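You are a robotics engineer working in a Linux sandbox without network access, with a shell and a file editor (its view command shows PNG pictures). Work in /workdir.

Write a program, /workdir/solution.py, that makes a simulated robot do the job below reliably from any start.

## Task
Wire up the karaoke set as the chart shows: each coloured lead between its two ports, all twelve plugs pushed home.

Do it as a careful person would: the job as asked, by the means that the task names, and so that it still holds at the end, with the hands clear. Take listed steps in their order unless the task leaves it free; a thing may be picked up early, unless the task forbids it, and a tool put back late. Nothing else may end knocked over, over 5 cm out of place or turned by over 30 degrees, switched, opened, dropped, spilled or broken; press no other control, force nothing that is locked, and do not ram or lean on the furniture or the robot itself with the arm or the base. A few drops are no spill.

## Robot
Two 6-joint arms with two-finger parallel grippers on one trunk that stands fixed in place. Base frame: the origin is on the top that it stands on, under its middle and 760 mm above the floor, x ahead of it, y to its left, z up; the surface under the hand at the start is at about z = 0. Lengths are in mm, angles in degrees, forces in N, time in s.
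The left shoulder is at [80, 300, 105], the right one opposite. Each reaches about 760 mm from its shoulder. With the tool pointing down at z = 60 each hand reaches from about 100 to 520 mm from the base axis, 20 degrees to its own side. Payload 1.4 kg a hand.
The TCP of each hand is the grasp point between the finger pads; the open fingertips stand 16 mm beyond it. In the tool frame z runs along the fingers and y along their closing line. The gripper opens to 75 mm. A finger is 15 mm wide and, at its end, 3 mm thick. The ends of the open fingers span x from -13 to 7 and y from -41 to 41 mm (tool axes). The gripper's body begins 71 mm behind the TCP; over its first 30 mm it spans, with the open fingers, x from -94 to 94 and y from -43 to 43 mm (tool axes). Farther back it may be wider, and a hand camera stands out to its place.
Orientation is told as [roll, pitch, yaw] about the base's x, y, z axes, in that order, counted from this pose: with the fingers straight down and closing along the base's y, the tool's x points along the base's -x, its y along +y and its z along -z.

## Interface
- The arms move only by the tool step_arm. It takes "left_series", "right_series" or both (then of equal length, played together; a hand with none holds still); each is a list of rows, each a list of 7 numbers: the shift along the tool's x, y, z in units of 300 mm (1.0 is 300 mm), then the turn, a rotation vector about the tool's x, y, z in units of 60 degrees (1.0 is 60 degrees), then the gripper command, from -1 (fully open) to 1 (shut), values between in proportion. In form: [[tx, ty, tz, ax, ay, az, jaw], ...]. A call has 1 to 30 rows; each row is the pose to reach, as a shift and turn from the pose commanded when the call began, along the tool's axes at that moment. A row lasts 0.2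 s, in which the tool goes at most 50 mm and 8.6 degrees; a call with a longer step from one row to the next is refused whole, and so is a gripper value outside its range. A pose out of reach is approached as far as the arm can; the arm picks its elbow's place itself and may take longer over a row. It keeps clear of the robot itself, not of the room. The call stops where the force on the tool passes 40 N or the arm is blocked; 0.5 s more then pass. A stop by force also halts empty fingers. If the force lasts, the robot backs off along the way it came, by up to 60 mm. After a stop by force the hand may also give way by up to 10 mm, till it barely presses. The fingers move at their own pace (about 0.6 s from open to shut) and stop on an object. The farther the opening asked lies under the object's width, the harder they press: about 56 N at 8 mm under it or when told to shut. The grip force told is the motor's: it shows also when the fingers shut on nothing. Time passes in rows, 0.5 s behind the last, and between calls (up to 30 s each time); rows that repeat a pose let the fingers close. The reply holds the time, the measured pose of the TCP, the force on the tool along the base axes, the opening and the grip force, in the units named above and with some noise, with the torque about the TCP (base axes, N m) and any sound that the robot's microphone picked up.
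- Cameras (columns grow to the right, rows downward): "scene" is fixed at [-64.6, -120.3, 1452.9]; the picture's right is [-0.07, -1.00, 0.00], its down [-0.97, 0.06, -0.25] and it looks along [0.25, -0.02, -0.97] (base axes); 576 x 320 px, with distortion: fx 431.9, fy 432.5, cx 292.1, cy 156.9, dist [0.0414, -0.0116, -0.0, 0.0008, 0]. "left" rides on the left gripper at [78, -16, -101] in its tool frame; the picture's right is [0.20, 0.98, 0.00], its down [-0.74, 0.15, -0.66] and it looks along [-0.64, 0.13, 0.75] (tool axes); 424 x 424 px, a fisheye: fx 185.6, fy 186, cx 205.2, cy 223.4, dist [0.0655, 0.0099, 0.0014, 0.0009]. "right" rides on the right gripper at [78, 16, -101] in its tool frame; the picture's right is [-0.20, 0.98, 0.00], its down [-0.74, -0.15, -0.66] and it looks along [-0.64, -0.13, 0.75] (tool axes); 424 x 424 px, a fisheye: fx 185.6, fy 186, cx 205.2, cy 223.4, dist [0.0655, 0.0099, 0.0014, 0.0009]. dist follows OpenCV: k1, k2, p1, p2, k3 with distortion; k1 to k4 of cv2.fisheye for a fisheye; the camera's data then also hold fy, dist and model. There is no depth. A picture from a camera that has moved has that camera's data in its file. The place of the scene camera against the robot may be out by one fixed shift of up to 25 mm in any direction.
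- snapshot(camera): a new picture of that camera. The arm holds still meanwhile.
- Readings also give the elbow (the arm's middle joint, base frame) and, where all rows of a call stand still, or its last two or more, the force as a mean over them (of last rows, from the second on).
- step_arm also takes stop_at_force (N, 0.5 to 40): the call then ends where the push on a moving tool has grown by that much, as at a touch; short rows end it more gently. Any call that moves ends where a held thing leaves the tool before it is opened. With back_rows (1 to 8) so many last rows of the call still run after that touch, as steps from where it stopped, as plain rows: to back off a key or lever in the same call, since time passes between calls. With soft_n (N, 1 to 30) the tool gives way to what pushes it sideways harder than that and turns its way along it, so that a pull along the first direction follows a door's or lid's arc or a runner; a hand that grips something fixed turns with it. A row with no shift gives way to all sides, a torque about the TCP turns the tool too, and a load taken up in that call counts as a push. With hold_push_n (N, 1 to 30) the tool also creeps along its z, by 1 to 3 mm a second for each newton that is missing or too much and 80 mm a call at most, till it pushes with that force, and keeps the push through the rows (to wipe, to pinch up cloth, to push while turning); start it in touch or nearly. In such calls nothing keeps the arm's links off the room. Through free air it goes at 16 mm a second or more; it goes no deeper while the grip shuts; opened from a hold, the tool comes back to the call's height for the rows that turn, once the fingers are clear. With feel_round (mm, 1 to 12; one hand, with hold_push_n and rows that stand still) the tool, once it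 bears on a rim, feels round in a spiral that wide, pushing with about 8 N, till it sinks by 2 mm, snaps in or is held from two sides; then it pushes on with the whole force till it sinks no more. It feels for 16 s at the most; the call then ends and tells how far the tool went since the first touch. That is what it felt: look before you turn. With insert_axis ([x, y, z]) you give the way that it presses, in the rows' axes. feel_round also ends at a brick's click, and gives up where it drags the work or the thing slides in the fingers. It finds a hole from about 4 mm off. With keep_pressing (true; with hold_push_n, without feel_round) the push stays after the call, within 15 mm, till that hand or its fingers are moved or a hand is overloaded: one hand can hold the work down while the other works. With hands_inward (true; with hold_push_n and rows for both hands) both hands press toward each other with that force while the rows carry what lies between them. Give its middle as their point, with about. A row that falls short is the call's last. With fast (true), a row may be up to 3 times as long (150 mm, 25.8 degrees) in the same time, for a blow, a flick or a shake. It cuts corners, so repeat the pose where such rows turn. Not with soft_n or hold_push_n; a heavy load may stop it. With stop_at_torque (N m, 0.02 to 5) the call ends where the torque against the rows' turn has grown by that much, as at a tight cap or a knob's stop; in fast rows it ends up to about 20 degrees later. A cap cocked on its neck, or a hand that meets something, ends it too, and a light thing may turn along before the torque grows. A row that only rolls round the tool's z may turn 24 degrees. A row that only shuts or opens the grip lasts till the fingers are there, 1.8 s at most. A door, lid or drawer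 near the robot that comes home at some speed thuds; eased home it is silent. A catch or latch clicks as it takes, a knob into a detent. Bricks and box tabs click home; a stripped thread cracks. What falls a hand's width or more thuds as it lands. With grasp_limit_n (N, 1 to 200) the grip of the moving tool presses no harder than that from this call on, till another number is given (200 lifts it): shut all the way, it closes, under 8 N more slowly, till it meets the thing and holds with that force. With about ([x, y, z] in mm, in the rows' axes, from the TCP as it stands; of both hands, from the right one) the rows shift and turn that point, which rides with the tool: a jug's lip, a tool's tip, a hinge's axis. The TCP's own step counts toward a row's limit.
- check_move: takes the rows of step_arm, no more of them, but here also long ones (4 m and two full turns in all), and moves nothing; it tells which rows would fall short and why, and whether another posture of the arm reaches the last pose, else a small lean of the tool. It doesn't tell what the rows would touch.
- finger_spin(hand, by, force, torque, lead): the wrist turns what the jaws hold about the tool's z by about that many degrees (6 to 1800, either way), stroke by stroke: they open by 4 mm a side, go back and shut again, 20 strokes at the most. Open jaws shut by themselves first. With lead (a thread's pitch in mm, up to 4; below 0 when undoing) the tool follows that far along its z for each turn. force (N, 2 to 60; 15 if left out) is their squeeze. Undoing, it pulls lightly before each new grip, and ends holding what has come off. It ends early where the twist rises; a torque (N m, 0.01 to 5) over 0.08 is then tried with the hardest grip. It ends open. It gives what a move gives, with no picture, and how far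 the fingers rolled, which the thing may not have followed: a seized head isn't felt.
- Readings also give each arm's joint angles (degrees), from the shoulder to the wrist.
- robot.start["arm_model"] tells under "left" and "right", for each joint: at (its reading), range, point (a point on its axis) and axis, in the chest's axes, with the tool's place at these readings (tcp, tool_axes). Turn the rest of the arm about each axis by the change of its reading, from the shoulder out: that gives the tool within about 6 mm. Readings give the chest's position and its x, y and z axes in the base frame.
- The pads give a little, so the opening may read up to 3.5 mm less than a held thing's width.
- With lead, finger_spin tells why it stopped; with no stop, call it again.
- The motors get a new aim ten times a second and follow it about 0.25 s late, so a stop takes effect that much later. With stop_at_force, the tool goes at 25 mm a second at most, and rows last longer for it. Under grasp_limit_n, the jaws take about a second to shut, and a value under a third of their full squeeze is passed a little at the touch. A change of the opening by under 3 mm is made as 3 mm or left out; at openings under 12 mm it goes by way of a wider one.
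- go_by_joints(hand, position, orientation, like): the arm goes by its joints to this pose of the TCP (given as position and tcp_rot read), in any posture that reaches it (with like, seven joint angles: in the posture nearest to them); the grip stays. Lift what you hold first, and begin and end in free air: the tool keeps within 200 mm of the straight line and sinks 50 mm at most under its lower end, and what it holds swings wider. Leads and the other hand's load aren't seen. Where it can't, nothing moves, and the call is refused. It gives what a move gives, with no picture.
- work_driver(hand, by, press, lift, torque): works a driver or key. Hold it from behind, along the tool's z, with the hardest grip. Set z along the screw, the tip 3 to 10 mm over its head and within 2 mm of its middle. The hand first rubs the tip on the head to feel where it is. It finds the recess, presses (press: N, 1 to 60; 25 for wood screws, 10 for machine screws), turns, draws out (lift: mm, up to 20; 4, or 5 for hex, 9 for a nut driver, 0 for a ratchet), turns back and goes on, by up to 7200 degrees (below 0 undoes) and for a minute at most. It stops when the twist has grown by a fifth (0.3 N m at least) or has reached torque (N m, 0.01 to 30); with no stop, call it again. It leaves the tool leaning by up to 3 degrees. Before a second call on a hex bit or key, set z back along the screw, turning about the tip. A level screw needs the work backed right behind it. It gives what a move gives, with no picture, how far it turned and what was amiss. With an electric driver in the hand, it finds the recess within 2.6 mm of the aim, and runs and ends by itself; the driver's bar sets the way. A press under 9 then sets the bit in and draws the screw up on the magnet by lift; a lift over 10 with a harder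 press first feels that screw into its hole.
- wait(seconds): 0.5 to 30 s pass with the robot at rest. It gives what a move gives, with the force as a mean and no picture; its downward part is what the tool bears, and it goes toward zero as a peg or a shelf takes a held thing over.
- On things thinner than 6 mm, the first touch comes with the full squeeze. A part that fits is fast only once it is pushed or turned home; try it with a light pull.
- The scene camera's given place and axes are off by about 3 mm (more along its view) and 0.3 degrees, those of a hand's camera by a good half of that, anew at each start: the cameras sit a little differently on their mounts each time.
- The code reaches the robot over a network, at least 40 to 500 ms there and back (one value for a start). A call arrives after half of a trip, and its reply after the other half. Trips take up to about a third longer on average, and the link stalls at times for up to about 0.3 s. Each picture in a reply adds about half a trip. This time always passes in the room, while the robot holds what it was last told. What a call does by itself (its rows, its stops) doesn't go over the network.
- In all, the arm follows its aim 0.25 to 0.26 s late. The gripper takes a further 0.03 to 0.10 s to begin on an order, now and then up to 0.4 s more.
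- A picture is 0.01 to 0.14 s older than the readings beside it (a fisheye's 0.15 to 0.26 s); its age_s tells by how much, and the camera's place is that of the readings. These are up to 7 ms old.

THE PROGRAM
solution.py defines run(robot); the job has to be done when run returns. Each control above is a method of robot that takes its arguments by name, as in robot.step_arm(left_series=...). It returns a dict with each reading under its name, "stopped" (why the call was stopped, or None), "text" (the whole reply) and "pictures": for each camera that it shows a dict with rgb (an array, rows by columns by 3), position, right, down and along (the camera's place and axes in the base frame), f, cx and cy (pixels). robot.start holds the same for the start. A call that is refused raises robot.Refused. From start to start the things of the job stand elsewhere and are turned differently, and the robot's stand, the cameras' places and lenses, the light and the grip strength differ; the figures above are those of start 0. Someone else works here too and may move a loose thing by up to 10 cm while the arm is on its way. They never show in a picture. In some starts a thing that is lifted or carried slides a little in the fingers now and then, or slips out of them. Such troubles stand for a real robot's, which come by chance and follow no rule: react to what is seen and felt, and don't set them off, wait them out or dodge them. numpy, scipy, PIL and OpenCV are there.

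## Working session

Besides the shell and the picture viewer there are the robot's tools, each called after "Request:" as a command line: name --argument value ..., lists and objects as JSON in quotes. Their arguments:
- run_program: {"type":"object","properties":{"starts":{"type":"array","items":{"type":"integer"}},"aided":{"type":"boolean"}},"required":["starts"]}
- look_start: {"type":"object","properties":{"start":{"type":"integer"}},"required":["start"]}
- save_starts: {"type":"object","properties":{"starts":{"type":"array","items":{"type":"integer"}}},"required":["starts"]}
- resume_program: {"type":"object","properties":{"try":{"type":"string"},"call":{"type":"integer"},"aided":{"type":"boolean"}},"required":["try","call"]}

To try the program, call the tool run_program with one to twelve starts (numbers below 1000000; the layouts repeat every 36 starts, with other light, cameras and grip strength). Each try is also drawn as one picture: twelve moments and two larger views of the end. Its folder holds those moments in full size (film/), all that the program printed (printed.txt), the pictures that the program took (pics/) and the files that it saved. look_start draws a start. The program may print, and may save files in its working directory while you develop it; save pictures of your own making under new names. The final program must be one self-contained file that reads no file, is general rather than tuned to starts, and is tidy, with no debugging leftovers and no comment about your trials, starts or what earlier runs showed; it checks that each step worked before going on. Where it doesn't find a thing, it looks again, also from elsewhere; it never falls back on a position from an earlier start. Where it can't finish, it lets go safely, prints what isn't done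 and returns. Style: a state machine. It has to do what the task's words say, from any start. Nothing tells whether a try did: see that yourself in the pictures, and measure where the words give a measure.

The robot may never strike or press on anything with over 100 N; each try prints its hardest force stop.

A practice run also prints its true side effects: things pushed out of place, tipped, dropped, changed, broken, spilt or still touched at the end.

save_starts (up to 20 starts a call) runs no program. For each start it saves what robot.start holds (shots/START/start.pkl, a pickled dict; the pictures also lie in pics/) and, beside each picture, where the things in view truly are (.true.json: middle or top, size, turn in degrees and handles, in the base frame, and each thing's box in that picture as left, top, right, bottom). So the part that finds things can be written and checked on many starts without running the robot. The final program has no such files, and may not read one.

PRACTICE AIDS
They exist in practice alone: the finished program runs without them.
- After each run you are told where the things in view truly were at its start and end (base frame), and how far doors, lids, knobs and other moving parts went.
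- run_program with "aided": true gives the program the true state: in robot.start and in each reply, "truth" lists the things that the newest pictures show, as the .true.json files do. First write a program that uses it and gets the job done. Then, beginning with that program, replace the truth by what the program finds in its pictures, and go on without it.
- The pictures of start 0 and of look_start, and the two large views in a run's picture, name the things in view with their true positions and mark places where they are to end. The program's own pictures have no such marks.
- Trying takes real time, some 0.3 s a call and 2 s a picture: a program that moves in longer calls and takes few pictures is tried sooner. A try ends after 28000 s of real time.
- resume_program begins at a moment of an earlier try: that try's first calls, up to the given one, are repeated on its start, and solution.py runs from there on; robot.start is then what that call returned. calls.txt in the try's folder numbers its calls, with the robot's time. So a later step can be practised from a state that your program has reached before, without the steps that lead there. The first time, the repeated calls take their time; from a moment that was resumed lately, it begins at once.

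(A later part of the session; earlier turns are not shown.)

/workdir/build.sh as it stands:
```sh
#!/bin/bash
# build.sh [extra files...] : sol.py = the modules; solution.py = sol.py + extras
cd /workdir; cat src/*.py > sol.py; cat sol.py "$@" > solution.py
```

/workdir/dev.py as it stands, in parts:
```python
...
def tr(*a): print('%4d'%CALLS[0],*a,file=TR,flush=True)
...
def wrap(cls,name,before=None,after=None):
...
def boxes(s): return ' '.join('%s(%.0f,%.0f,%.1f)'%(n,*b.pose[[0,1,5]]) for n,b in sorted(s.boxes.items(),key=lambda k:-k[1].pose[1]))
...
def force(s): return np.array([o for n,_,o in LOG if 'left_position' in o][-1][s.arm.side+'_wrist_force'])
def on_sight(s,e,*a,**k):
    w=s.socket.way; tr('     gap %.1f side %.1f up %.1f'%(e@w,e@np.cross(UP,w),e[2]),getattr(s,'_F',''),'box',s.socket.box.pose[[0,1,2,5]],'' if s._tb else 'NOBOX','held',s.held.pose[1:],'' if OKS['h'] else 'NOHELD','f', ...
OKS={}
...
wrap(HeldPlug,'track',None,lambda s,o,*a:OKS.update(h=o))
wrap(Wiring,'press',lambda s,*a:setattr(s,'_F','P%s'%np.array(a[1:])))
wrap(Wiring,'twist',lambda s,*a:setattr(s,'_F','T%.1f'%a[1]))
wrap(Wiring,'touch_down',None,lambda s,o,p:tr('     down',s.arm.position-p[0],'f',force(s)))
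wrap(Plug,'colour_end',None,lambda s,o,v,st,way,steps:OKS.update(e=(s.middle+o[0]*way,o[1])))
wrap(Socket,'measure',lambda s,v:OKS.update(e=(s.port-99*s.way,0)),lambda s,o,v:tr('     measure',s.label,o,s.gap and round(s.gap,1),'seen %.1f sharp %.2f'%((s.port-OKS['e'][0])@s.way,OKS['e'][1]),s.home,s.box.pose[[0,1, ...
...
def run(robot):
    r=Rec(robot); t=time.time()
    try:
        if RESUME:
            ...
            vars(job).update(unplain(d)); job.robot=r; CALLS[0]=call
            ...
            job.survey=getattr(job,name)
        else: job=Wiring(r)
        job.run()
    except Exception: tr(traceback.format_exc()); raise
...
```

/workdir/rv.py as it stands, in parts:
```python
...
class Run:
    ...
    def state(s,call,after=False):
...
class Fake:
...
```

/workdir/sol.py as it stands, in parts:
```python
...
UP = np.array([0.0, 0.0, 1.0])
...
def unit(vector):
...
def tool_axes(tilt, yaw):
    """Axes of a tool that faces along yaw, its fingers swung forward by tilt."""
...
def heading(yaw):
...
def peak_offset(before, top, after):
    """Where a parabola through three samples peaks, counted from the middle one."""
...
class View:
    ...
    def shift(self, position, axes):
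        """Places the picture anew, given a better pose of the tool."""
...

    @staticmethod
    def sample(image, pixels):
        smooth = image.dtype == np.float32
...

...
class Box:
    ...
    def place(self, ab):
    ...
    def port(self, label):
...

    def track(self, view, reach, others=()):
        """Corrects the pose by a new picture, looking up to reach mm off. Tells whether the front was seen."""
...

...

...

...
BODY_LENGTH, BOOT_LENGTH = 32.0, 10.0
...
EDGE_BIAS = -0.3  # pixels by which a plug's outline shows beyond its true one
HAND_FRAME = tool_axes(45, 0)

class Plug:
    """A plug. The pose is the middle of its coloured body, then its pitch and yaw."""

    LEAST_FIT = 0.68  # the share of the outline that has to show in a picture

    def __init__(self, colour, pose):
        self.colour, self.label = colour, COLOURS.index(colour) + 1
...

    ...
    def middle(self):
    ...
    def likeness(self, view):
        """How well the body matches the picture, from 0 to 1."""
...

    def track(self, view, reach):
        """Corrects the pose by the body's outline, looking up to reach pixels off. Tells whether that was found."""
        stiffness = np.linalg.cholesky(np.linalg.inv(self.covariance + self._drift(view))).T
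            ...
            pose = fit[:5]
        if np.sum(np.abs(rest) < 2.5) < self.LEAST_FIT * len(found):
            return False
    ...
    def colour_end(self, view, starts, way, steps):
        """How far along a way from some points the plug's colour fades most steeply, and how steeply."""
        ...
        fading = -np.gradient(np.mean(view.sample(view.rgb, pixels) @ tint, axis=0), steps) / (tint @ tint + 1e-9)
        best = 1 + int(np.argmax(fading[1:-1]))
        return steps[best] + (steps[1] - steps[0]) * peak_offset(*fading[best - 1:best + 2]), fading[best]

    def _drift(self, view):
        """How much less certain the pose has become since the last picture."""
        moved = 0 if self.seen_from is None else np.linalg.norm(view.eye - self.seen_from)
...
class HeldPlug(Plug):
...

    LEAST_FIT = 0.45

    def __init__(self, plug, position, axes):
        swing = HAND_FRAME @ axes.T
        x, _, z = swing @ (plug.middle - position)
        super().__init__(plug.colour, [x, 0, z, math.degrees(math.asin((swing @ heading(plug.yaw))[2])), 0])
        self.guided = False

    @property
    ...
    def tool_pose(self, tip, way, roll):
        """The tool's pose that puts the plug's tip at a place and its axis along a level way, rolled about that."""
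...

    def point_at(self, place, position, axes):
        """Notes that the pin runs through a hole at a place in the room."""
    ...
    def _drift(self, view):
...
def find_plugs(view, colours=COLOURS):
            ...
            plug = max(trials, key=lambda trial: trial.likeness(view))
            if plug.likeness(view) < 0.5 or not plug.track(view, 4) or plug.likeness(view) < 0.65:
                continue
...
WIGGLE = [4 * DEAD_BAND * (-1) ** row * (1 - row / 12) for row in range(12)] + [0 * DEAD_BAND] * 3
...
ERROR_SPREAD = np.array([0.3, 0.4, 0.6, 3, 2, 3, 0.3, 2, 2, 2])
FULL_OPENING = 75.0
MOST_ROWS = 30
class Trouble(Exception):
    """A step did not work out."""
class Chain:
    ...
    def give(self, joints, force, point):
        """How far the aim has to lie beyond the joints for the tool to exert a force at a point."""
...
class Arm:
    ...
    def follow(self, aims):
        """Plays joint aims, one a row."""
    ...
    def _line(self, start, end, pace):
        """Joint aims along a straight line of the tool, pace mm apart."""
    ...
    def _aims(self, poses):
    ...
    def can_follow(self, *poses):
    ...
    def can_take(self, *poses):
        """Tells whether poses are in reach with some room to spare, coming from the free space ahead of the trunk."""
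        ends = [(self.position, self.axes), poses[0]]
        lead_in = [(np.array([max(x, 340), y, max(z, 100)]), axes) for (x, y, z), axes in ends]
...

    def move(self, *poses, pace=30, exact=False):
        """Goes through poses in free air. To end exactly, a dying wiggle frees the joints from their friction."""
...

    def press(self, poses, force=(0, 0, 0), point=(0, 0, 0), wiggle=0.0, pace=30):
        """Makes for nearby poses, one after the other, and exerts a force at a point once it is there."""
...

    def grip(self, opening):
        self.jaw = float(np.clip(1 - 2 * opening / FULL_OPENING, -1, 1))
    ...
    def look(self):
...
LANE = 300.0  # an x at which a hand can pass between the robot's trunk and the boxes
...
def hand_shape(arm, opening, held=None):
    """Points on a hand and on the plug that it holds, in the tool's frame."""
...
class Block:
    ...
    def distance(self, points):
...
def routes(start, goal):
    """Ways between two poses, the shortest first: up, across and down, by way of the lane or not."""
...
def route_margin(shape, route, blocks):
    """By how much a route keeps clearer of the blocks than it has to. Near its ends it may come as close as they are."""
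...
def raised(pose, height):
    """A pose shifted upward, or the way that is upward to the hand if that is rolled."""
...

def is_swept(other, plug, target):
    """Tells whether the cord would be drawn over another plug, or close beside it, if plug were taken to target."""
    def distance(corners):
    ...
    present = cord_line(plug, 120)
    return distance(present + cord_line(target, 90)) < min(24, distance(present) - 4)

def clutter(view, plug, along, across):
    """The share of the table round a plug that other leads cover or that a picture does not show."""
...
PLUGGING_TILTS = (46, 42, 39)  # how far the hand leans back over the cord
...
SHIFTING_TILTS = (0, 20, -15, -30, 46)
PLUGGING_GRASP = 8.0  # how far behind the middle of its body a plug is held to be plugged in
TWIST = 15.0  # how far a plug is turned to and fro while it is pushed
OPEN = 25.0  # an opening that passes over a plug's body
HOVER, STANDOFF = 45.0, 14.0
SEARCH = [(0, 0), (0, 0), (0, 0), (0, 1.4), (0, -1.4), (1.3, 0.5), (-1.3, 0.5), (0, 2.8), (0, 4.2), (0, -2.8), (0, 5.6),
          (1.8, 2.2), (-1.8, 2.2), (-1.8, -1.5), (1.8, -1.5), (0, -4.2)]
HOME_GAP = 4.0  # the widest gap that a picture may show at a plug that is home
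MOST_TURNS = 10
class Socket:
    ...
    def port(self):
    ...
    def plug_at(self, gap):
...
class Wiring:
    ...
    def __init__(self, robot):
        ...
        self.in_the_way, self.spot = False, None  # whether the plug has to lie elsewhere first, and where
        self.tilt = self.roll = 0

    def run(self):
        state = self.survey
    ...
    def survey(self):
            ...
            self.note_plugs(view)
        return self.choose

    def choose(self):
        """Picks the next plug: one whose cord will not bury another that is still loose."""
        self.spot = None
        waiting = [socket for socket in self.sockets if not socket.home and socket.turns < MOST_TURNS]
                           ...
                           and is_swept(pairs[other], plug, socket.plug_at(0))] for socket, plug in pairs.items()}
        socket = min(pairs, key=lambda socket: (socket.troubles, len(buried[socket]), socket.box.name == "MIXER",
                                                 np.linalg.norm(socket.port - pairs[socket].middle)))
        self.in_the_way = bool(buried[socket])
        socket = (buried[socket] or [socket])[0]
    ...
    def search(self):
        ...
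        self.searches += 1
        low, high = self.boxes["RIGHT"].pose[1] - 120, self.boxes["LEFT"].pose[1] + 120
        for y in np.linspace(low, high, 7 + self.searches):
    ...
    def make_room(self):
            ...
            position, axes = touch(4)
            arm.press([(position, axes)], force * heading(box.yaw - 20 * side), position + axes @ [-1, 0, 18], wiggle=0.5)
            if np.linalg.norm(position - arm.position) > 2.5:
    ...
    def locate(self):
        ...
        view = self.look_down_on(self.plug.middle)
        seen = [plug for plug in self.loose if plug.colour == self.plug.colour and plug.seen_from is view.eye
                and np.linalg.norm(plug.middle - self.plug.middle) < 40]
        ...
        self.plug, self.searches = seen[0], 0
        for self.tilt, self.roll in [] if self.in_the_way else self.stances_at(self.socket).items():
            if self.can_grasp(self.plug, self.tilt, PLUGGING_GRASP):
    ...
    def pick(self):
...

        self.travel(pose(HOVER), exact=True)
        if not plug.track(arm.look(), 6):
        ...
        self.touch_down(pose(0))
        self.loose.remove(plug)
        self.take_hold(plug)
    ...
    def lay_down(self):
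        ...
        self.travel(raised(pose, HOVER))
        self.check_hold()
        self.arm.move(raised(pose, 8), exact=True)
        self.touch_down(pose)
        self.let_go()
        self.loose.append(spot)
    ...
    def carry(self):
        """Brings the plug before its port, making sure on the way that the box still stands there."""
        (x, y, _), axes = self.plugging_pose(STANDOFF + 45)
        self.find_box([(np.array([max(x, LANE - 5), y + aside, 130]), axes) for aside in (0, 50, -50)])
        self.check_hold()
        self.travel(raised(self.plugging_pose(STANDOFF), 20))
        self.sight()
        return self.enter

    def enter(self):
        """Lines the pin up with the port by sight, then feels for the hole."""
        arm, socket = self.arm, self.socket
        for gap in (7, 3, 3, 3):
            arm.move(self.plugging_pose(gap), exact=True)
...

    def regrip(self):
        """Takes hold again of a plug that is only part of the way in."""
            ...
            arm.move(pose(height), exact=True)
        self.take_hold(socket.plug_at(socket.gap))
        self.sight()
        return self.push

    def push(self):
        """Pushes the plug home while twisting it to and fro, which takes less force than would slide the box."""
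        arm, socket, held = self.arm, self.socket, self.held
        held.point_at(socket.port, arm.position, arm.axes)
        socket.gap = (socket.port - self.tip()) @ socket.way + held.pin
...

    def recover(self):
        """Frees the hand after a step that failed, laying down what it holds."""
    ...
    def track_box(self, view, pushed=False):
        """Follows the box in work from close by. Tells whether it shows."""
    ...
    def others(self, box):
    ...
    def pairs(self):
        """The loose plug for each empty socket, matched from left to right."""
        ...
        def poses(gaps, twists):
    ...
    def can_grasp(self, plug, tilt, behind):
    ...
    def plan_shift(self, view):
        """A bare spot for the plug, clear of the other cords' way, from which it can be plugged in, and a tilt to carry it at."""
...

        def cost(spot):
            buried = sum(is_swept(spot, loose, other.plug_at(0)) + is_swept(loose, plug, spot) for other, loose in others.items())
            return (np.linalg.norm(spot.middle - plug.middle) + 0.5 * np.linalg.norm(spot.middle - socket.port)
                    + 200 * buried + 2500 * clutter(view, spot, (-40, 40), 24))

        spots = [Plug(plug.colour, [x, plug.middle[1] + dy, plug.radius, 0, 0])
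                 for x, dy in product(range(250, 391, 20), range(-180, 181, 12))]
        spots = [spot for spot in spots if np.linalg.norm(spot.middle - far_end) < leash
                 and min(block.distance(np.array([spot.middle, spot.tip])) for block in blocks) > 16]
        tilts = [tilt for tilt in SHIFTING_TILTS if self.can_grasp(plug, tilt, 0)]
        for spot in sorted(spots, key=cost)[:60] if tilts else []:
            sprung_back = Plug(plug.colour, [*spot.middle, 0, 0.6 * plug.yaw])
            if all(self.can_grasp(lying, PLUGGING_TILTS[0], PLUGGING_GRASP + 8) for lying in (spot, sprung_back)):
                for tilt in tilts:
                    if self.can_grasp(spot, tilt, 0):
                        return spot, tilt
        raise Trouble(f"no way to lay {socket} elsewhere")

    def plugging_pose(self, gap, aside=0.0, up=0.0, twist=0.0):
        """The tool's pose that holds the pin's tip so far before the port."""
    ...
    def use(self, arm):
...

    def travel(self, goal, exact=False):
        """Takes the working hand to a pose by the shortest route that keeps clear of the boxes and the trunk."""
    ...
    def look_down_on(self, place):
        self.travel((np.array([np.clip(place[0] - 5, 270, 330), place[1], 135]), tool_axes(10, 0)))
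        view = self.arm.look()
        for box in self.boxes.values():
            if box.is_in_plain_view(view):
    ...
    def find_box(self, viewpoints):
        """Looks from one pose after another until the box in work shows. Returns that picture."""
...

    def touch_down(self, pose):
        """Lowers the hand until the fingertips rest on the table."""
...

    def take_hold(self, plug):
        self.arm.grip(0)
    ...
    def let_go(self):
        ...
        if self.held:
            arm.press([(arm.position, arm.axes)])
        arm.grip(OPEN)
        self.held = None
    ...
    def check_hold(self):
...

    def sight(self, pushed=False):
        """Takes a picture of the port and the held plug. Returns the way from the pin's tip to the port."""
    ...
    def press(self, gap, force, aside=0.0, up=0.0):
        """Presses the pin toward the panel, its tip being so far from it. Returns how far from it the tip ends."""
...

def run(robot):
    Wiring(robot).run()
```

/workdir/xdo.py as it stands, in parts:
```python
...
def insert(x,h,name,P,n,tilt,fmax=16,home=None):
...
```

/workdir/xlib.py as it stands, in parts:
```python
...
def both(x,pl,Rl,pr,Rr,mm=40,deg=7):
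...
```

```bash
cd /workdir && for r in 035_start0 035_start18; do ./tt.sh runs/$r | grep -B2 snap | grep -o " T[0-9.]*" | tr '\n' ' '; echo; done; cp -r src old/src_v2; python3 - <<'EOF'
def sub(p,*pairs):
    s=open(p).read()
    for a,b in pairs:
        if isinstance(a,tuple):
            i=s.index(a[0]); k=s.index(a[1],i); s=s[:i]+b+s[k:]
        else:
            assert s.count(a)==1,(p,a,s.count(a)); s=s.replace(a,b)
    open(p,'w').write(s)
open('ed.py','w').write('''def sub(p,*pairs):
    s=open(p).read()
    for a,b in pairs:
        if isinstance(a,tuple):
            assert s.count(a[0])==1,(p,a[0],s.count(a[0]))
            i=s.index(a[0]); k=s.index(a[1],i+1); s=s[:i]+b+s[k:]
        else:
            assert s.count(a)==1,(p,a,s.count(a)); s=s.replace(a,b)
    open(p,'w').write(s)
''')
sub('src/40_plugs.py',
("    LEAST_FIT = 0.68  # the share of the outline that has to show in a picture\n\n",""),
("    LEAST_FIT = 0.45\n\n",""),
('''    def track(self, view, reach):
        """Corrects the pose by the body's outline, looking up to reach pixels off. Tells whether that was found."""''',
'''    def track(self, view, reach, least_share=0.42):
        """Corrects the pose by the body's outline, looking up to reach pixels off. Tells whether enough of it shows."""'''),
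("self.LEAST_FIT * len(found)","least_share * len(found)"),
('''        best = 1 + int(np.argmax(fading[1:-1]))
        return steps[best] + (steps[1] - steps[0]) * peak_offset(*fading[best - 1:best + 2]), fading[best]
''','''        peaks = [at for at in range(1, len(steps) - 1) if fading[at - 1] < fading[at] >= fading[at + 1]]
        if not peaks:
            return 0.0, 0.0
        best = max(peaks, key=lambda at: fading[at])
        return steps[best] + (steps[1] - steps[0]) * peak_offset(*fading[best - 1:best + 2]), fading[best]
'''),
('''math.degrees(math.asin((swing @ heading(plug.yaw))[2])), 0])
        self.guided = False
''','''math.degrees(math.asin((swing @ heading(plug.yaw))[2])) - DROOP, 0])
        self.sightings = 0
'''),
(("    def point_at(","    def track("),""),
(('''    def track(self, view, reach):
        view = copy''',"    def _drift(self, view):\n        return 1e-4"),'''    def track(self, view, reach, least_share=0.42):
        """Finds the rear face's place, and the pitch from how high the front end shows above it."""
        view = copy.copy(view)
        view.shift(np.zeros(3), HAND_FRAME)
        self.covariance, self.seen_from = np.diag([0.0, 3, 3, 0, 0]) ** 2, None
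        if not super().track(view, reach, least_share):
            return False
        rear = self.rear
        sight = rear + self.radius * UP - view.eye
        starts = [rear + [BODY_LENGTH, aside, self.radius] for aside in (-1.5, 0, 1.5)]
        rise, sharpness = self.colour_end(view, starts, UP, np.arange(BODY_LENGTH * sight[2] / sight[0] + 2, 5, 0.25))
        if sharpness > 0.2:
            self.sightings += 1
            pitch = math.degrees((rise + EDGE_BIAS) / BODY_LENGTH)
            self.pose[3] += (pitch - self.pose[3]) / min(self.sightings + 2, 4)
            self.pose[:3] = rear + self.axis * BODY_LENGTH / 2
        return True

'''),
("HAND_FRAME = tool_axes","DROOP = 0.8  # degrees by which a plug's tip sinks once it hangs in the fingers\nHAND_FRAME = tool_axes"),
("not plug.track(view, 4) or","not plug.track(view, 4, least_share=0.68) or"),
)
sub('src/50_arm.py',
(('''        ends = [(self.position, self.axes), poses[0]]''',"    def move("),'''        lead_in = []
        for position, axes in ((self.position, self.axes), poses[0]):
            outward = (position - self.chain.pivots[0]) * [1, 1, 0]
            lead_in.append((position + max(FREE_RADIUS - np.linalg.norm(outward), 0) * unit(outward), axes))
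        return self.can_follow(*lead_in, *[(position - [10, 0, 0], axes) for position, axes in poses])

'''),
("coming from the free space ahead of the trunk","coming by way of the free space round the shoulder"),
("FULL_OPENING = 75.0","FREE_RADIUS = 275.0  # from here outward a hand is clear of its own shoulder\nFULL_OPENING = 75.0"),
(("    def press(self, poses","    def grip("),'''    def press(self, poses, force, point, wiggle=False):
        """Makes for nearby poses, one after the other, and exerts a force at a point once it is there."""
        aims = [self.aim]
        for aim in self._aims(poses):
            aims += self._line(aims[-1], aim + self.chain.give(aim - self.sag, force, point), 8 if wiggle else 30)
        self.follow(aims[1:] + [aims[-1] + offset for offset in (WIGGLE if wiggle else WIGGLE[-2:])])

'''),
)
sub('src/60_room.py',
("def is_swept(other, plug, target):","def is_swept(other, plug, target, margin=24):"),
("< min(24, distance(present) - 4)","< min(margin, distance(present) - 4)"),
)
sub('src/70_job.py',
('''SEARCH = [(0, 0), (0, 0), (0, 0), (0, 1.4), (0, -1.4), (1.3, 0.5), (-1.3, 0.5), (0, 2.8), (0, 4.2), (0, -2.8), (0, 5.6),
          (1.8, 2.2), (-1.8, 2.2), (-1.8, -1.5), (1.8, -1.5), (0, -4.2)]
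''','''SEARCH = [(0, 0), (0, 0), (0, 0), (0, -1.4), (0, 1.4), (1.3, 0), (-1.3, 0), (0, -2.8), (0, 2.8), (1.5, -1.8), (-1.5, -1.8),
          (1.5, 1.8), (-1.5, 1.8), (0, 4.2), (0, -4.2), (2.6, 0), (-2.6, 0), (0, 5.6)]  # aside and up from a port
'''),
("        self.tilt = self.roll = 0\n","        self.tilt = self.roll = 0\n        self.wall = 0.0  # how deep behind the panel the pin's tip seems to be when it only touches it\n"),
(('''        """Picks the next plug:''',"        self.spot = None"),'''        """Picks the next plug. Those for the mixer lie closest together and have to cross, so they come first."""
'''),
(("        socket = min(pairs, key=lambda socket: (socket.troubles","        self.in_the_way = "),'''
        def rank(socket):
            off_centre = abs(socket.port[1] - self.boxes["MIXER"].pose[1])
            outer = socket.box.name != "MIXER"
            return socket.troubles, outer, len(buried[socket]), off_centre if outer else -off_centre

        socket = min(pairs, key=rank)
'''),
(("        low, high = self.boxes","        return self.choose"),'''        pairs = self.pairs()
        ports = [socket.port[1] for socket in self.sockets if socket.gap is None and socket not in pairs]
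        places = np.linspace(self.boxes["RIGHT"].pose[1] - 120, self.boxes["LEFT"].pose[1] + 120, 7 + self.searches)
        for y in sorted(places, key=lambda y: abs(y - ports[0])):
            if len(self.loose) < sum(socket.gap is None for socket in self.sockets):
                self.use(self.arms[int(y < 0)])
                self.look_down_on(np.array([390 - 55 * self.searches, y, 0]))
'''),
("position + axes @ [-1, 0, 18], wiggle=0.5)","position + axes @ [-1, 0, 18], wiggle=True)"),
(("        seen = [plug for plug in self.loose if plug.colour == self.plug.colour","        for self.tilt, self.roll"),'''        expected, self.plug = self.plug, self.pairs().get(self.socket)
        if self.plug is expected and expected.track(view, 8) and expected.likeness(view) < 0.4:
            self.loose.remove(expected)
            return self.choose
        if self.plug is None or self.plug.seen_from is not view.eye or np.linalg.norm(self.plug.middle - expected.middle) > 60:
            self.socket.troubles += self.plug is expected
            return self.choose
        self.searches = 0
'''),
(("        self.travel(pose(HOVER), exact=True)","        self.loose.remove(plug)"),'''        self.travel(pose(HOVER))
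        view = arm.look()
        if not plug.track(view, 8) and plug.likeness(view) < 0.4:
            raise Trouble(f"{self.socket} is no longer where it was")
        arm.move(pose(15), exact=True)
        plug.track(arm.look(), 4)
        arm.move(pose(-TOUCH), pace=4)
'''),
('''        self.arm.move(raised(pose, 8), exact=True)
        self.touch_down(pose)
''','''        self.arm.move(raised(pose, -TOUCH / 2), pace=7)
'''),
("HOVER, STANDOFF = 45.0, 14.0\n","HOVER, STANDOFF = 45.0, 14.0\nTOUCH = 5.0  # how far under the table top the fingertips aim, so as to rest on it\n"),
(("        (x, y, _), axes = self.plugging_pose(STANDOFF + 45)","        self.check_hold()\n        self.travel(raised(self.plugging"),'''        (x, y, _), axes = self.plugging_pose(STANDOFF + 45)
        viewpoints = [(np.array([max(x, LANE - 5), y + aside, 130]), axes) for aside in (0, 50, -50)]
        if np.linalg.norm(self.socket.port - self.plug.middle) < 200 and abs(self.plug.yaw - self.socket.box.yaw) < 35:
            viewpoints.insert(0, raised((self.arm.position, self.arm.axes), 30))
        self.find_box(viewpoints)
'''),
('''        self.sight()
        return self.enter
''','''        self.sight()
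        self.wall = 4.0
        return self.enter
'''),
(("        for gap in (7, 3, 3, 3):","    def regrip("),'''        for gap in (6, 3, 3):
            arm.move(self.plugging_pose(gap), exact=True)
            self.sight()
            if gap < 6 and np.linalg.norm(self.miss()) < 1.5:
                break
        arm.move(self.plugging_pose(-2.5), pace=8, exact=True)
        mouth, correction, depths = socket.port, np.zeros(3), []
        for step, (aside, up) in enumerate(SEARCH):
            offset = aside * socket.left + up * UP
            self.sight()
            pose = self.held.tool_pose(self.tip() + self.miss() + offset + correction, socket.way, self.roll)
            arm.press([pose], (3.5 if step else 2) * socket.way, self.tip(), wiggle=True)
            depths.append((self.tip() - mouth) @ socket.way)
            if depths[-1] > 2 + (np.median(depths[1:-1]) if step > 2 else self.wall):
                return self.push
            if step:
                correction = np.clip(correction + 0.5 * (self.miss() + offset), -3, 3)
        raise Trouble(f"{socket} did not find its hole")

'''),
('''        self.take_hold(socket.plug_at(socket.gap))
        self.sight()
''','''        self.take_hold(socket.plug_at(socket.gap))
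        self.sight()
'''),
(("        arm, socket, held = self.arm, self.socket, self.held\n        held.point_at","    def recover("),'''        arm, socket, held, way = self.arm, self.socket, self.held, self.socket.way
        fresh, snaps = socket.gap is None, arm.snaps
        depth = (self.tip() - socket.port) @ way
        mouth, force, stalls = self.tip() - depth * way, 6.0, 0
        while arm.snaps == snaps and stalls < 4 and depth < held.pin + 10:
            socket.gap = max(held.pin - depth, 0)
            tip = mouth + (depth + 1) * way
            arm.press([held.tool_pose(tip, way, self.roll + TWIST * swing) for swing in (0, 1, -1, 1, -1, 1, -1, 0)],
                      force * way, tip)
            self.check_hold()
            before, depth = depth, (self.tip() - mouth) @ way
            stalls = stalls + 1 if depth - before < 0.4 else 0
            if stalls and fresh and depth < 10:
                socket.gap, self.wall = None, depth
                socket.turns += 1
                if socket.turns >= MOST_TURNS:
                    raise Trouble(f"{socket} does not go in")
                return self.enter
            if depth - before < 1.5:
                force = min(force + 1.5, MOST_PUSH)
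        socket.home = arm.snaps > snaps or (stalls == 4 and not fresh and depth > held.pin - 1)
        self.let_go()
        return self.verify

'''),
("OPEN = 25.0","MOST_PUSH = 10.0  # the lightest box slides under a little more\nOPEN = 25.0"),
(("        def cost(spot):","        raise Trouble(f\"no way to lay"),'''        def cost(spot):
            buried = sum(is_swept(spot, loose, other.plug_at(0), margin=36) + is_swept(loose, plug, spot)
                         for other, loose in others.items())
            return (np.linalg.norm(spot.middle - plug.middle) + 1.1 * np.linalg.norm(spot.middle - socket.port)
                    + 200 * buried + 2500 * clutter(view, spot, (-40, 40), 24))

        spots = [Plug(plug.colour, [x, plug.middle[1] + dy, plug.radius, 0, 0])
                 for x, dy in product(range(250, 391, 15), range(-180, 181, 12))]
        spots = [spot for spot in spots if np.linalg.norm(spot.middle - far_end) < leash
                 and min(block.distance(np.array([spot.middle, spot.tip])) for block in blocks) > 22]
        tilts = [tilt for tilt in SHIFTING_TILTS if self.can_grasp(plug, tilt, 0)]
        for spot in sorted(spots, key=cost)[:80] if tilts else []:
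            sprung = (Plug(plug.colour, [*spot.middle, 0, yaw]) for yaw in (0, 25, -25))
            if all(self.can_grasp(lying, PLUGGING_TILTS[0], PLUGGING_GRASP + 8) for lying in sprung):
                for tilt in tilts:
                    if self.can_grasp(spot, tilt, 0):
                        return spot, tilt
'''),
(("    def plugging_pose(","    @staticmethod\n    def parking"),'''    def plugging_pose(self, gap):
        """The tool's pose that holds the pin's tip so far before the port."""
        return self.held.tool_pose(self.socket.port - gap * self.socket.way, self.socket.way, self.roll)

'''),
(("    def travel(","        view = self.arm.look()\n        for box"),'''    def travel(self, *goals, exact=False):
        """Takes the working hand to the first of some poses that it can reach, clear of the boxes and the trunk."""
        arm, blocks = self.arm, self.blocks(self.socket)
        shape = hand_shape(arm, arm.opening, self.held)
        for allowed, goal in product((0, -4), goals):
            for way in routes((arm.position, arm.axes), goal):
                if route_margin(shape, way, blocks) >= allowed and arm.can_follow(*way[1:]):
                    return arm.move(*way[1:], exact=exact)
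        raise Trouble(f"no clear way for the {arm.side} hand to {np.round(goals[0][0])}")

    def look_down_on(self, place):
        self.travel(*[(np.array([np.clip(place[0] - 5, 270, 330), place[1], z]), tool_axes(tilt, 0))
                      for z, tilt in ((135, 10), (120, 22), (115, 34))])
'''),
(("    def touch_down(","    def take_hold("),""),
("            arm.press([(arm.position, arm.axes)])\n","            arm.move((arm.position, arm.axes))\n"),
(("    def sight(self, pushed","def run(robot)"),'''    def miss(self):
        """The way along the panel from the pin's tip to the port."""
        miss = self.socket.port - self.tip()
        return miss - (miss @ self.socket.way) * self.socket.way

    def sight(self):
        """Takes a picture of the port and the held plug, and corrects the places of both."""
        self.check_hold()
        view = self.arm.look()
        self.track_box(view)
        self.held.track(view, 4)


'''),
)
sub('dev.py',
("def on_sight(s,e,*a,**k):\n    w=s.socket.way;","def on_sight(s,_):\n    w=s.socket.way; e=s.socket.port-s.tip();"),
(("wrap(Wiring,'press'","wrap(Plug,'colour_end'"),'''def on_press(a,o,poses,f,p,wiggle=False):
    s=JOB[0]
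    if s.held: w=s.socket.way; e=s.socket.port-s.tip(); tr('     %s%.1f > %.1f side %.1f up %.1f'%('P' if wiggle else 'T',np.linalg.norm(f),e@w,e@np.cross(UP,w),e[2]),'f',force(s).round())
    else: tr('     press %.1f'%np.linalg.norm(f),a.position-poses[0][0],'box',s.socket.box.pose[[0,1,5]],'f',force(s).round())
wrap(Arm,'press',None,on_press); JOB=[None]
wrap(Wiring,'take_hold',None,lambda s,o,p:tr('     hold',s.held.pose,s.arm.opening,'f',force(s).round()))
'''),
("        job.run()","        JOB[0]=job; job.run()"),
)
EOF
./build.sh dev.py; python3 -m pyflakes sol.py 2>/dev/null; sed -n '/def locate/,/def verify/p' src/70_job.py
```

```text
 T6.0  T6.0  T5.0  T5.0  T6.0  T6.0  T6.0  T7.5  T7.5  T7.5  T6.0  T6.0  T6.0  T6.0  T6.0  T6.0  T6.0  T6.0  T6.0  T6.0  T7.5  T7.5 
 T6.0  T6.0  T6.0  T6.0  T7.5  T6.0  T6.0  T6.0  T6.0  T6.0  T6.0  T6.0  T6.0  T6.0  T6.0  T6.0  T6.0 
    def locate(self):
        """Finds the plug anew from above and settles how to hold it: to plug it in, or first to lay it elsewhere."""
        view = self.look_down_on(self.plug.middle)
        expected, self.plug = self.plug, self.pairs().get(self.socket)
        if self.plug is expected and expected.track(view, 8) and expected.likeness(view) < 0.4:
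            self.loose.remove(expected)
            return self.choose
        if self.plug is None or self.plug.seen_from is not view.eye or np.linalg.norm(self.plug.middle - expected.middle) > 60:
            self.socket.troubles += self.plug is expected
            return self.choose
        self.searches = 0
        for self.tilt, self.roll in [] if self.in_the_way else self.stances_at(self.socket).items():
            if self.can_grasp(self.plug, self.tilt, PLUGGING_GRASP):
                return self.pick
        self.socket.shifts += 1
        self.spot, self.tilt = self.plan_shift(view)
        return self.pick

    def verify(self):
```

```bash
cd /workdir && python3 - <<'EOF'
from ed import sub
sub('src/70_job.py',
(("        if self.plug is expected and expected.track","        self.searches = 0"),'''        if self.plug is expected and not (expected.track(view, 8) and expected.likeness(view) > 0.4):
            self.loose.remove(expected)
            return self.choose
        if self.plug is None or np.linalg.norm(self.plug.middle - expected.middle) > 60:
            return self.choose
'''),
('''        socket.home = arm.snaps > snaps or (stalls == 4 and not fresh and depth > held.pin - 1)
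''','''        socket.home = arm.snaps > snaps or (stalls == 4 and not fresh and depth > held.pin - 1)
        socket.gap = 0.0 if socket.home else max(held.pin - depth, 0)
'''))
EOF
./build.sh dev.py; cat > t19.py <<'EOF'
from rv import *
import time
R=Run('035_start18'); j=R.state(34); j.wall=0
for a in j.arms: a.robot=Fake()
print(j.choose().__name__,j.socket,j.in_the_way)
j=R.state(616); v=R.view(620,j); h=j.held; h.sightings=0
for c in (620,622,624,626,628,630): print(h.track(R.view(c,j),4),h.pose)
j=R.state(545); v=R.view(548,j); j.arm.robot=Fake(); t=time.time(); s,tl=j.plan_shift(v); print(j.plug.pose,s.pose,tl,time.time()-t,j.arm.robot.n)
EOF
python3 t19.py; python3 -c "
import ast,sys,builtins
s=open('sol.py').read(); t=ast.parse(s)
defs={n.name for n in ast.walk(t) if isinstance(n,(ast.FunctionDef,ast.ClassDef))}|{n.attr for n in ast.walk(t) if isinstance(n,ast.Attribute) and isinstance(n.ctx,ast.Store)}
print({n.attr for n in ast.walk(t) if isinstance(n,ast.Attribute) and isinstance(n.value,ast.Name) and n.value.id in('self','arm','socket','plug','held','box','view') and n.attr not in defs})
names={n.id for n in ast.walk(t) if isinstance(n,ast.Name) and isinstance(n.ctx,ast.Store)}|{n.arg for n in ast.walk(t) if isinstance(n,ast.arg)}|defs|set(dir(builtins))
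print({n.id for n in ast.walk(t) if isinstance(n,ast.Name) and n.id not in names})
"
```

```text
set()
{'copy', 'product', 'np', 'cv2', 'math', 'trouble', 'Rotation'}Traceback (most recent call last):
  File "/workdir/t19.py", line 5, in <module>
    print(j.choose().__name__,j.socket,j.in_the_way)
          ~~~~~~~~^^
  File "/workdir/sol.py", line 1243, in choose
    return self.take_on(socket, pairs[socket], self.locate)
           ~~~~~~~~~~~~^^^^^^^^^^^^^^^^^^^^^^^^^^^^^^^^^^^^
  File "/workdir/sol.py", line 1530, in take_on
    self.use(self.arm_for(socket, plug))
    ~~~~~~~~^^^^^^^^^^^^^^^^^^^^^^^^^^^^
  File "/workdir/sol.py", line 1599, in use
    self.travel(self.parking(self.arm))
    ~~~~~~~~~~~^^^^^^^^^^^^^^^^^^^^^^^^
  File "/workdir/sol.py", line 1609, in travel
    return arm.move(*way[1:], exact=exact)
           ~~~~~~~~^^^^^^^^^^^^^^^^^^^^^^^
  File "/workdir/sol.py", line 908, in move
    self.follow(aims[1:] + [aims[-1] + wiggle for wiggle in (WIGGLE if exact else WIGGLE[-1:])])
    ~~~~~~~~~~~^^^^^^^^^^^^^^^^^^^^^^^^^^^^^^^^^^^^^^^^^^^^^^^^^^^^^^^^^^^^^^^^^^^^^^^^^^^^^^^^^
  File "/workdir/sol.py", line 858, in follow
    reply = self.robot.step_arm(**self._series(part))
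            ^^^^^^^^^^^^^^^^^^^
AttributeError: 'Fake' object has no attribute 'step_arm'
```

```bash
cd /workdir && ls && wc -l src/*.py && cat src/00_head.py src/10_geometry.py src/20_view.py
```

```text
ba18.pkl
boxes.pkl
build.sh
cam.py
col.py
data.py
dev.py
devlog.py
dv.py
ed.py
fitfont.py
h3.py
kin.py
m18.py
mk.sh
mm.py
mont.py
obs_005_start18.pkl
obs_005_start25.pkl
obs_005_start9.pkl
old
open_left.npy
open_right.npy
ortho.py
ov.py
pics
pitch.pkl
q.py
runs
rv.py
sharp.py
shots
sol.py
solution.py
src
st.py
st032.pkl
start0
t1.py
t10.py
t11.py
t12.py
t13.py
t14.py
t15.py
t16.py
t17.py
t18.py
t19.py
t2.py
t3.py
t4.py
t5.py
t6.py
t7.py
t8.py
t9.py
tex.pkl
tex.py
tm.py
tt.sh
up.py
v
vis0.py
x1.py
xarm.py
xd2.py
xdo.py
xh.py
xlib.py
    9 src/00_head.py
   68 src/10_geometry.py
   92 src/20_view.py
  320 src/30_faces.py
  261 src/40_plugs.py
  209 src/50_arm.py
  133 src/60_room.py
  583 src/70_job.py
 1675 total
"""Wires up the karaoke set."""
import copy
import math
from itertools import product

import cv2
import numpy as np
from scipy.spatial.transform import Rotation

# ---------------------------------------------------------------- geometry

UP = np.array([0.0, 0.0, 1.0])
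TOOL_DOWN = np.diag([-1.0, 1.0, -1.0])


def unit(vector):
    return vector / np.linalg.norm(vector, axis=-1, keepdims=True)


def turn(degrees):
    """The rotation matrix of a rotation vector."""
    return Rotation.from_rotvec(np.array(degrees, float), degrees=True).as_matrix()


def turn_of(matrix):
    """The rotation vector of a rotation matrix."""
    return Rotation.from_matrix(matrix).as_rotvec(degrees=True)


def tool_axes(tilt, yaw):
    """Axes of a tool that faces along yaw, its fingers swung forward by tilt."""
    return turn([0, 0, yaw]) @ turn([0, -tilt, 0]) @ TOOL_DOWN


def heading(yaw):
    return np.array([math.cos(math.radians(yaw)), math.sin(math.radians(yaw)), 0.0])


def yaw_of(vector):
    return math.degrees(math.atan2(vector[1], vector[0]))


def between(corners, count=5):
    """The corners of a convex body together with points on all lines between them."""
    corners = np.array(corners, float)
    share = np.linspace(0, 1, count)[:, None, None, None]
    return (corners[:, None] * share + corners[None] * (1 - share)).reshape(-1, 3)


def disc(radius):
    return cv2.getStructuringElement(cv2.MORPH_ELLIPSE, (2 * radius + 1, 2 * radius + 1))


def peak_offset(before, top, after):
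    """Where a parabola through three samples peaks, counted from the middle one."""
    return (before - after) / min(2 * (before - 2 * top + after), -1e-9)


def robust_fit(misfit, prior, start):
    """Minimises |misfit(x)|^2 + |prior(x)|^2, discounting outliers among the misfits.

    Returns x, its covariance and the misfits that remain."""
    x = np.array(start, float)
    steps = 1e-3 * np.eye(len(x))
    for scale in (12, 6, 3, 2, 2, 2):
        def stacked(at):
            return np.concatenate([misfit(at), prior(at)])

        rest, values = misfit(x), stacked(x)
        weight = np.ones(len(values))
        weight[:len(rest)] = 1 / (1 + (rest / scale) ** 2)
        slope = np.array([stacked(x + step) - values for step in steps]).T / 1e-3
        covariance = np.linalg.inv(slope.T @ (weight[:, None] * slope))
        x -= covariance @ slope.T @ (weight * values)
    return x, covariance, misfit(x)


# ---------------------------------------------------------------- pictures

TABLE_TONE = np.array([140.0, 143.0, 128.0])
HUES = {"red": 3, "orange": 24, "yellow": 46, "green": 127, "blue": 220, "purple": 275}
LEAST_SATURATION = {"red": 0.45, "orange": 0.5, "yellow": 0.5, "green": 0.28, "blue": 0.38, "purple": 0.22}
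COLOURS = list(HUES)
FINGER_PARTS = [
    [(5, 0, 17.5), (5, 3, 17.5), (-7, 0, 16), (-7, 3, 16), (4, 0, -7), (4, 9, -7), (-24, 0, -7), (-24, 4, -7)],
    [(4, 0, -7), (4, 9, -7), (-24, 0, -7), (-24, 4, -7), (5, 3, -52), (5, 25, -52), (-45, 0, -34),
     (-45, 8, -34), (5, 26, -68), (-60, 0, -45)],
]


class View:
    """A hand camera's picture, placed where the arm's readings say that it was taken."""

    def __init__(self, picture, position, axes, opening):
        self.tool_position, self.tool_axes = position, axes
        self.eye = np.array(picture["position"], float)
        left, _, right = np.linalg.svd(np.array([picture[name] for name in ("right", "down", "along")], float).T)
        self.axes = left @ right
        self.focal = np.array([picture["f"], picture["fy"]])
        self.centre = np.array([picture["cx"], picture["cy"]])
        self.lens = np.poly1d([*picture["dist"][::-1], 1.0])
        rgb = np.asarray(picture["rgb"], np.float32)
        pixels = np.dstack(np.meshgrid(np.arange(rgb.shape[1]), np.arange(rgb.shape[0])))
        self.hidden = self._gripper_mask(pixels, opening)
        self.rgb = self._balanced(rgb, pixels)
        self.grey = self.rgb.mean(axis=2)
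        self.colour = self._colour_labels()

    def shift(self, position, axes):
        """Places the picture anew, given a better pose of the tool."""
        swing = axes @ self.tool_axes.T
        self.eye, self.axes = position + swing @ (self.eye - self.tool_position), swing @ self.axes
        self.tool_position, self.tool_axes = position, axes

    def project(self, points):
        seen = (np.asarray(points, float) - self.eye) @ self.axes
        aside = np.hypot(seen[..., 0], seen[..., 1]) + 1e-9
        angle = np.arctan2(aside, seen[..., 2])
        return seen[..., :2] * (angle * self.lens(angle ** 2) / aside)[..., None] * self.focal + self.centre

    def ray(self, pixels):
        flat = (np.asarray(pixels, float) - self.centre) / self.focal
        radius = np.hypot(flat[..., 0], flat[..., 1]) + 1e-9
        angles = np.linspace(0, 1.8, 2000)
        angle = np.interp(radius, angles * self.lens(angles ** 2), angles)
        seen = np.concatenate([flat * (np.sin(angle) / radius)[..., None], np.cos(angle)[..., None]], axis=-1)
        return seen @ self.axes.T

    @staticmethod
    def sample(image, pixels):
        smooth = image.dtype == np.float32
        return cv2.remap(image, pixels.astype(np.float32), None, cv2.INTER_CUBIC if smooth else cv2.INTER_NEAREST,
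                         borderMode=cv2.BORDER_REPLICATE)

    def cover(self, mask, corners):
        """Paints the outline of a convex body into mask."""
        outline = cv2.convexHull(np.int32(np.round(self.project(between(corners)) * 8)))
        cv2.fillConvexPoly(mask, outline, 1, cv2.LINE_8, 3)

    def _gripper_mask(self, pixels, opening):
        """Marks the pixels that show the hand itself or lie outside the lens's circle."""
        mask = np.uint8(np.linalg.norm(pixels - self.centre, axis=2) > 1.21 * self.focal[0])
        mask[[0, -1]] = mask[:, [0, -1]] = 1
        half = max(38, opening / 2 + 20)
        parts = [(np.array(part) + [0, opening / 2, 0]) * [1, side, 1] for part in FINGER_PARTS for side in (1, -1)]
        parts.append(list(product((2, -94), (half, -half), (-65, -85))))
        parts.append(list(product((-14, -74), (32, -32), (-80, -220))))
        for part in parts:
            self.cover(mask, self.tool_position + np.array(part) @ self.tool_axes.T)
        return cv2.dilate(mask, disc(2))

    def _balanced(self, rgb, pixels):
        """Takes out the camera's brightness and colour cast, going by the table top."""
        thinned = np.s_[::4, ::4]
        table = (self.ray(pixels[thinned])[..., 2] < -0.6) & (self.hidden[thinned] == 0)
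        tones = rgb[thinned][table]
        tones = tones[tones.sum(axis=1) > 0.6 * np.percentile(tones.sum(axis=1), 70)]
        return rgb * np.float32(TABLE_TONE / np.maximum(np.median(tones, axis=0), 1))

    def _colour_labels(self):
        """Per pixel, 1 + the index of the lead colour that it shows, or 0."""
        hue, saturation, value = cv2.split(cv2.cvtColor(cv2.GaussianBlur(self.rgb, (0, 0), 0.6), cv2.COLOR_RGB2HSV))
        off = np.abs((hue[..., None] - np.float32(list(HUES.values())) + 180) % 360 - 180)
        nearest = off.argmin(axis=2)
        needed = np.array([LEAST_SATURATION[colour] for colour in COLOURS])[nearest]
        vivid = (saturation > needed) & (saturation * value > 18) & (off.min(axis=2) < 30)
        return np.uint8(np.where(vivid, nearest + 1, 0))
```

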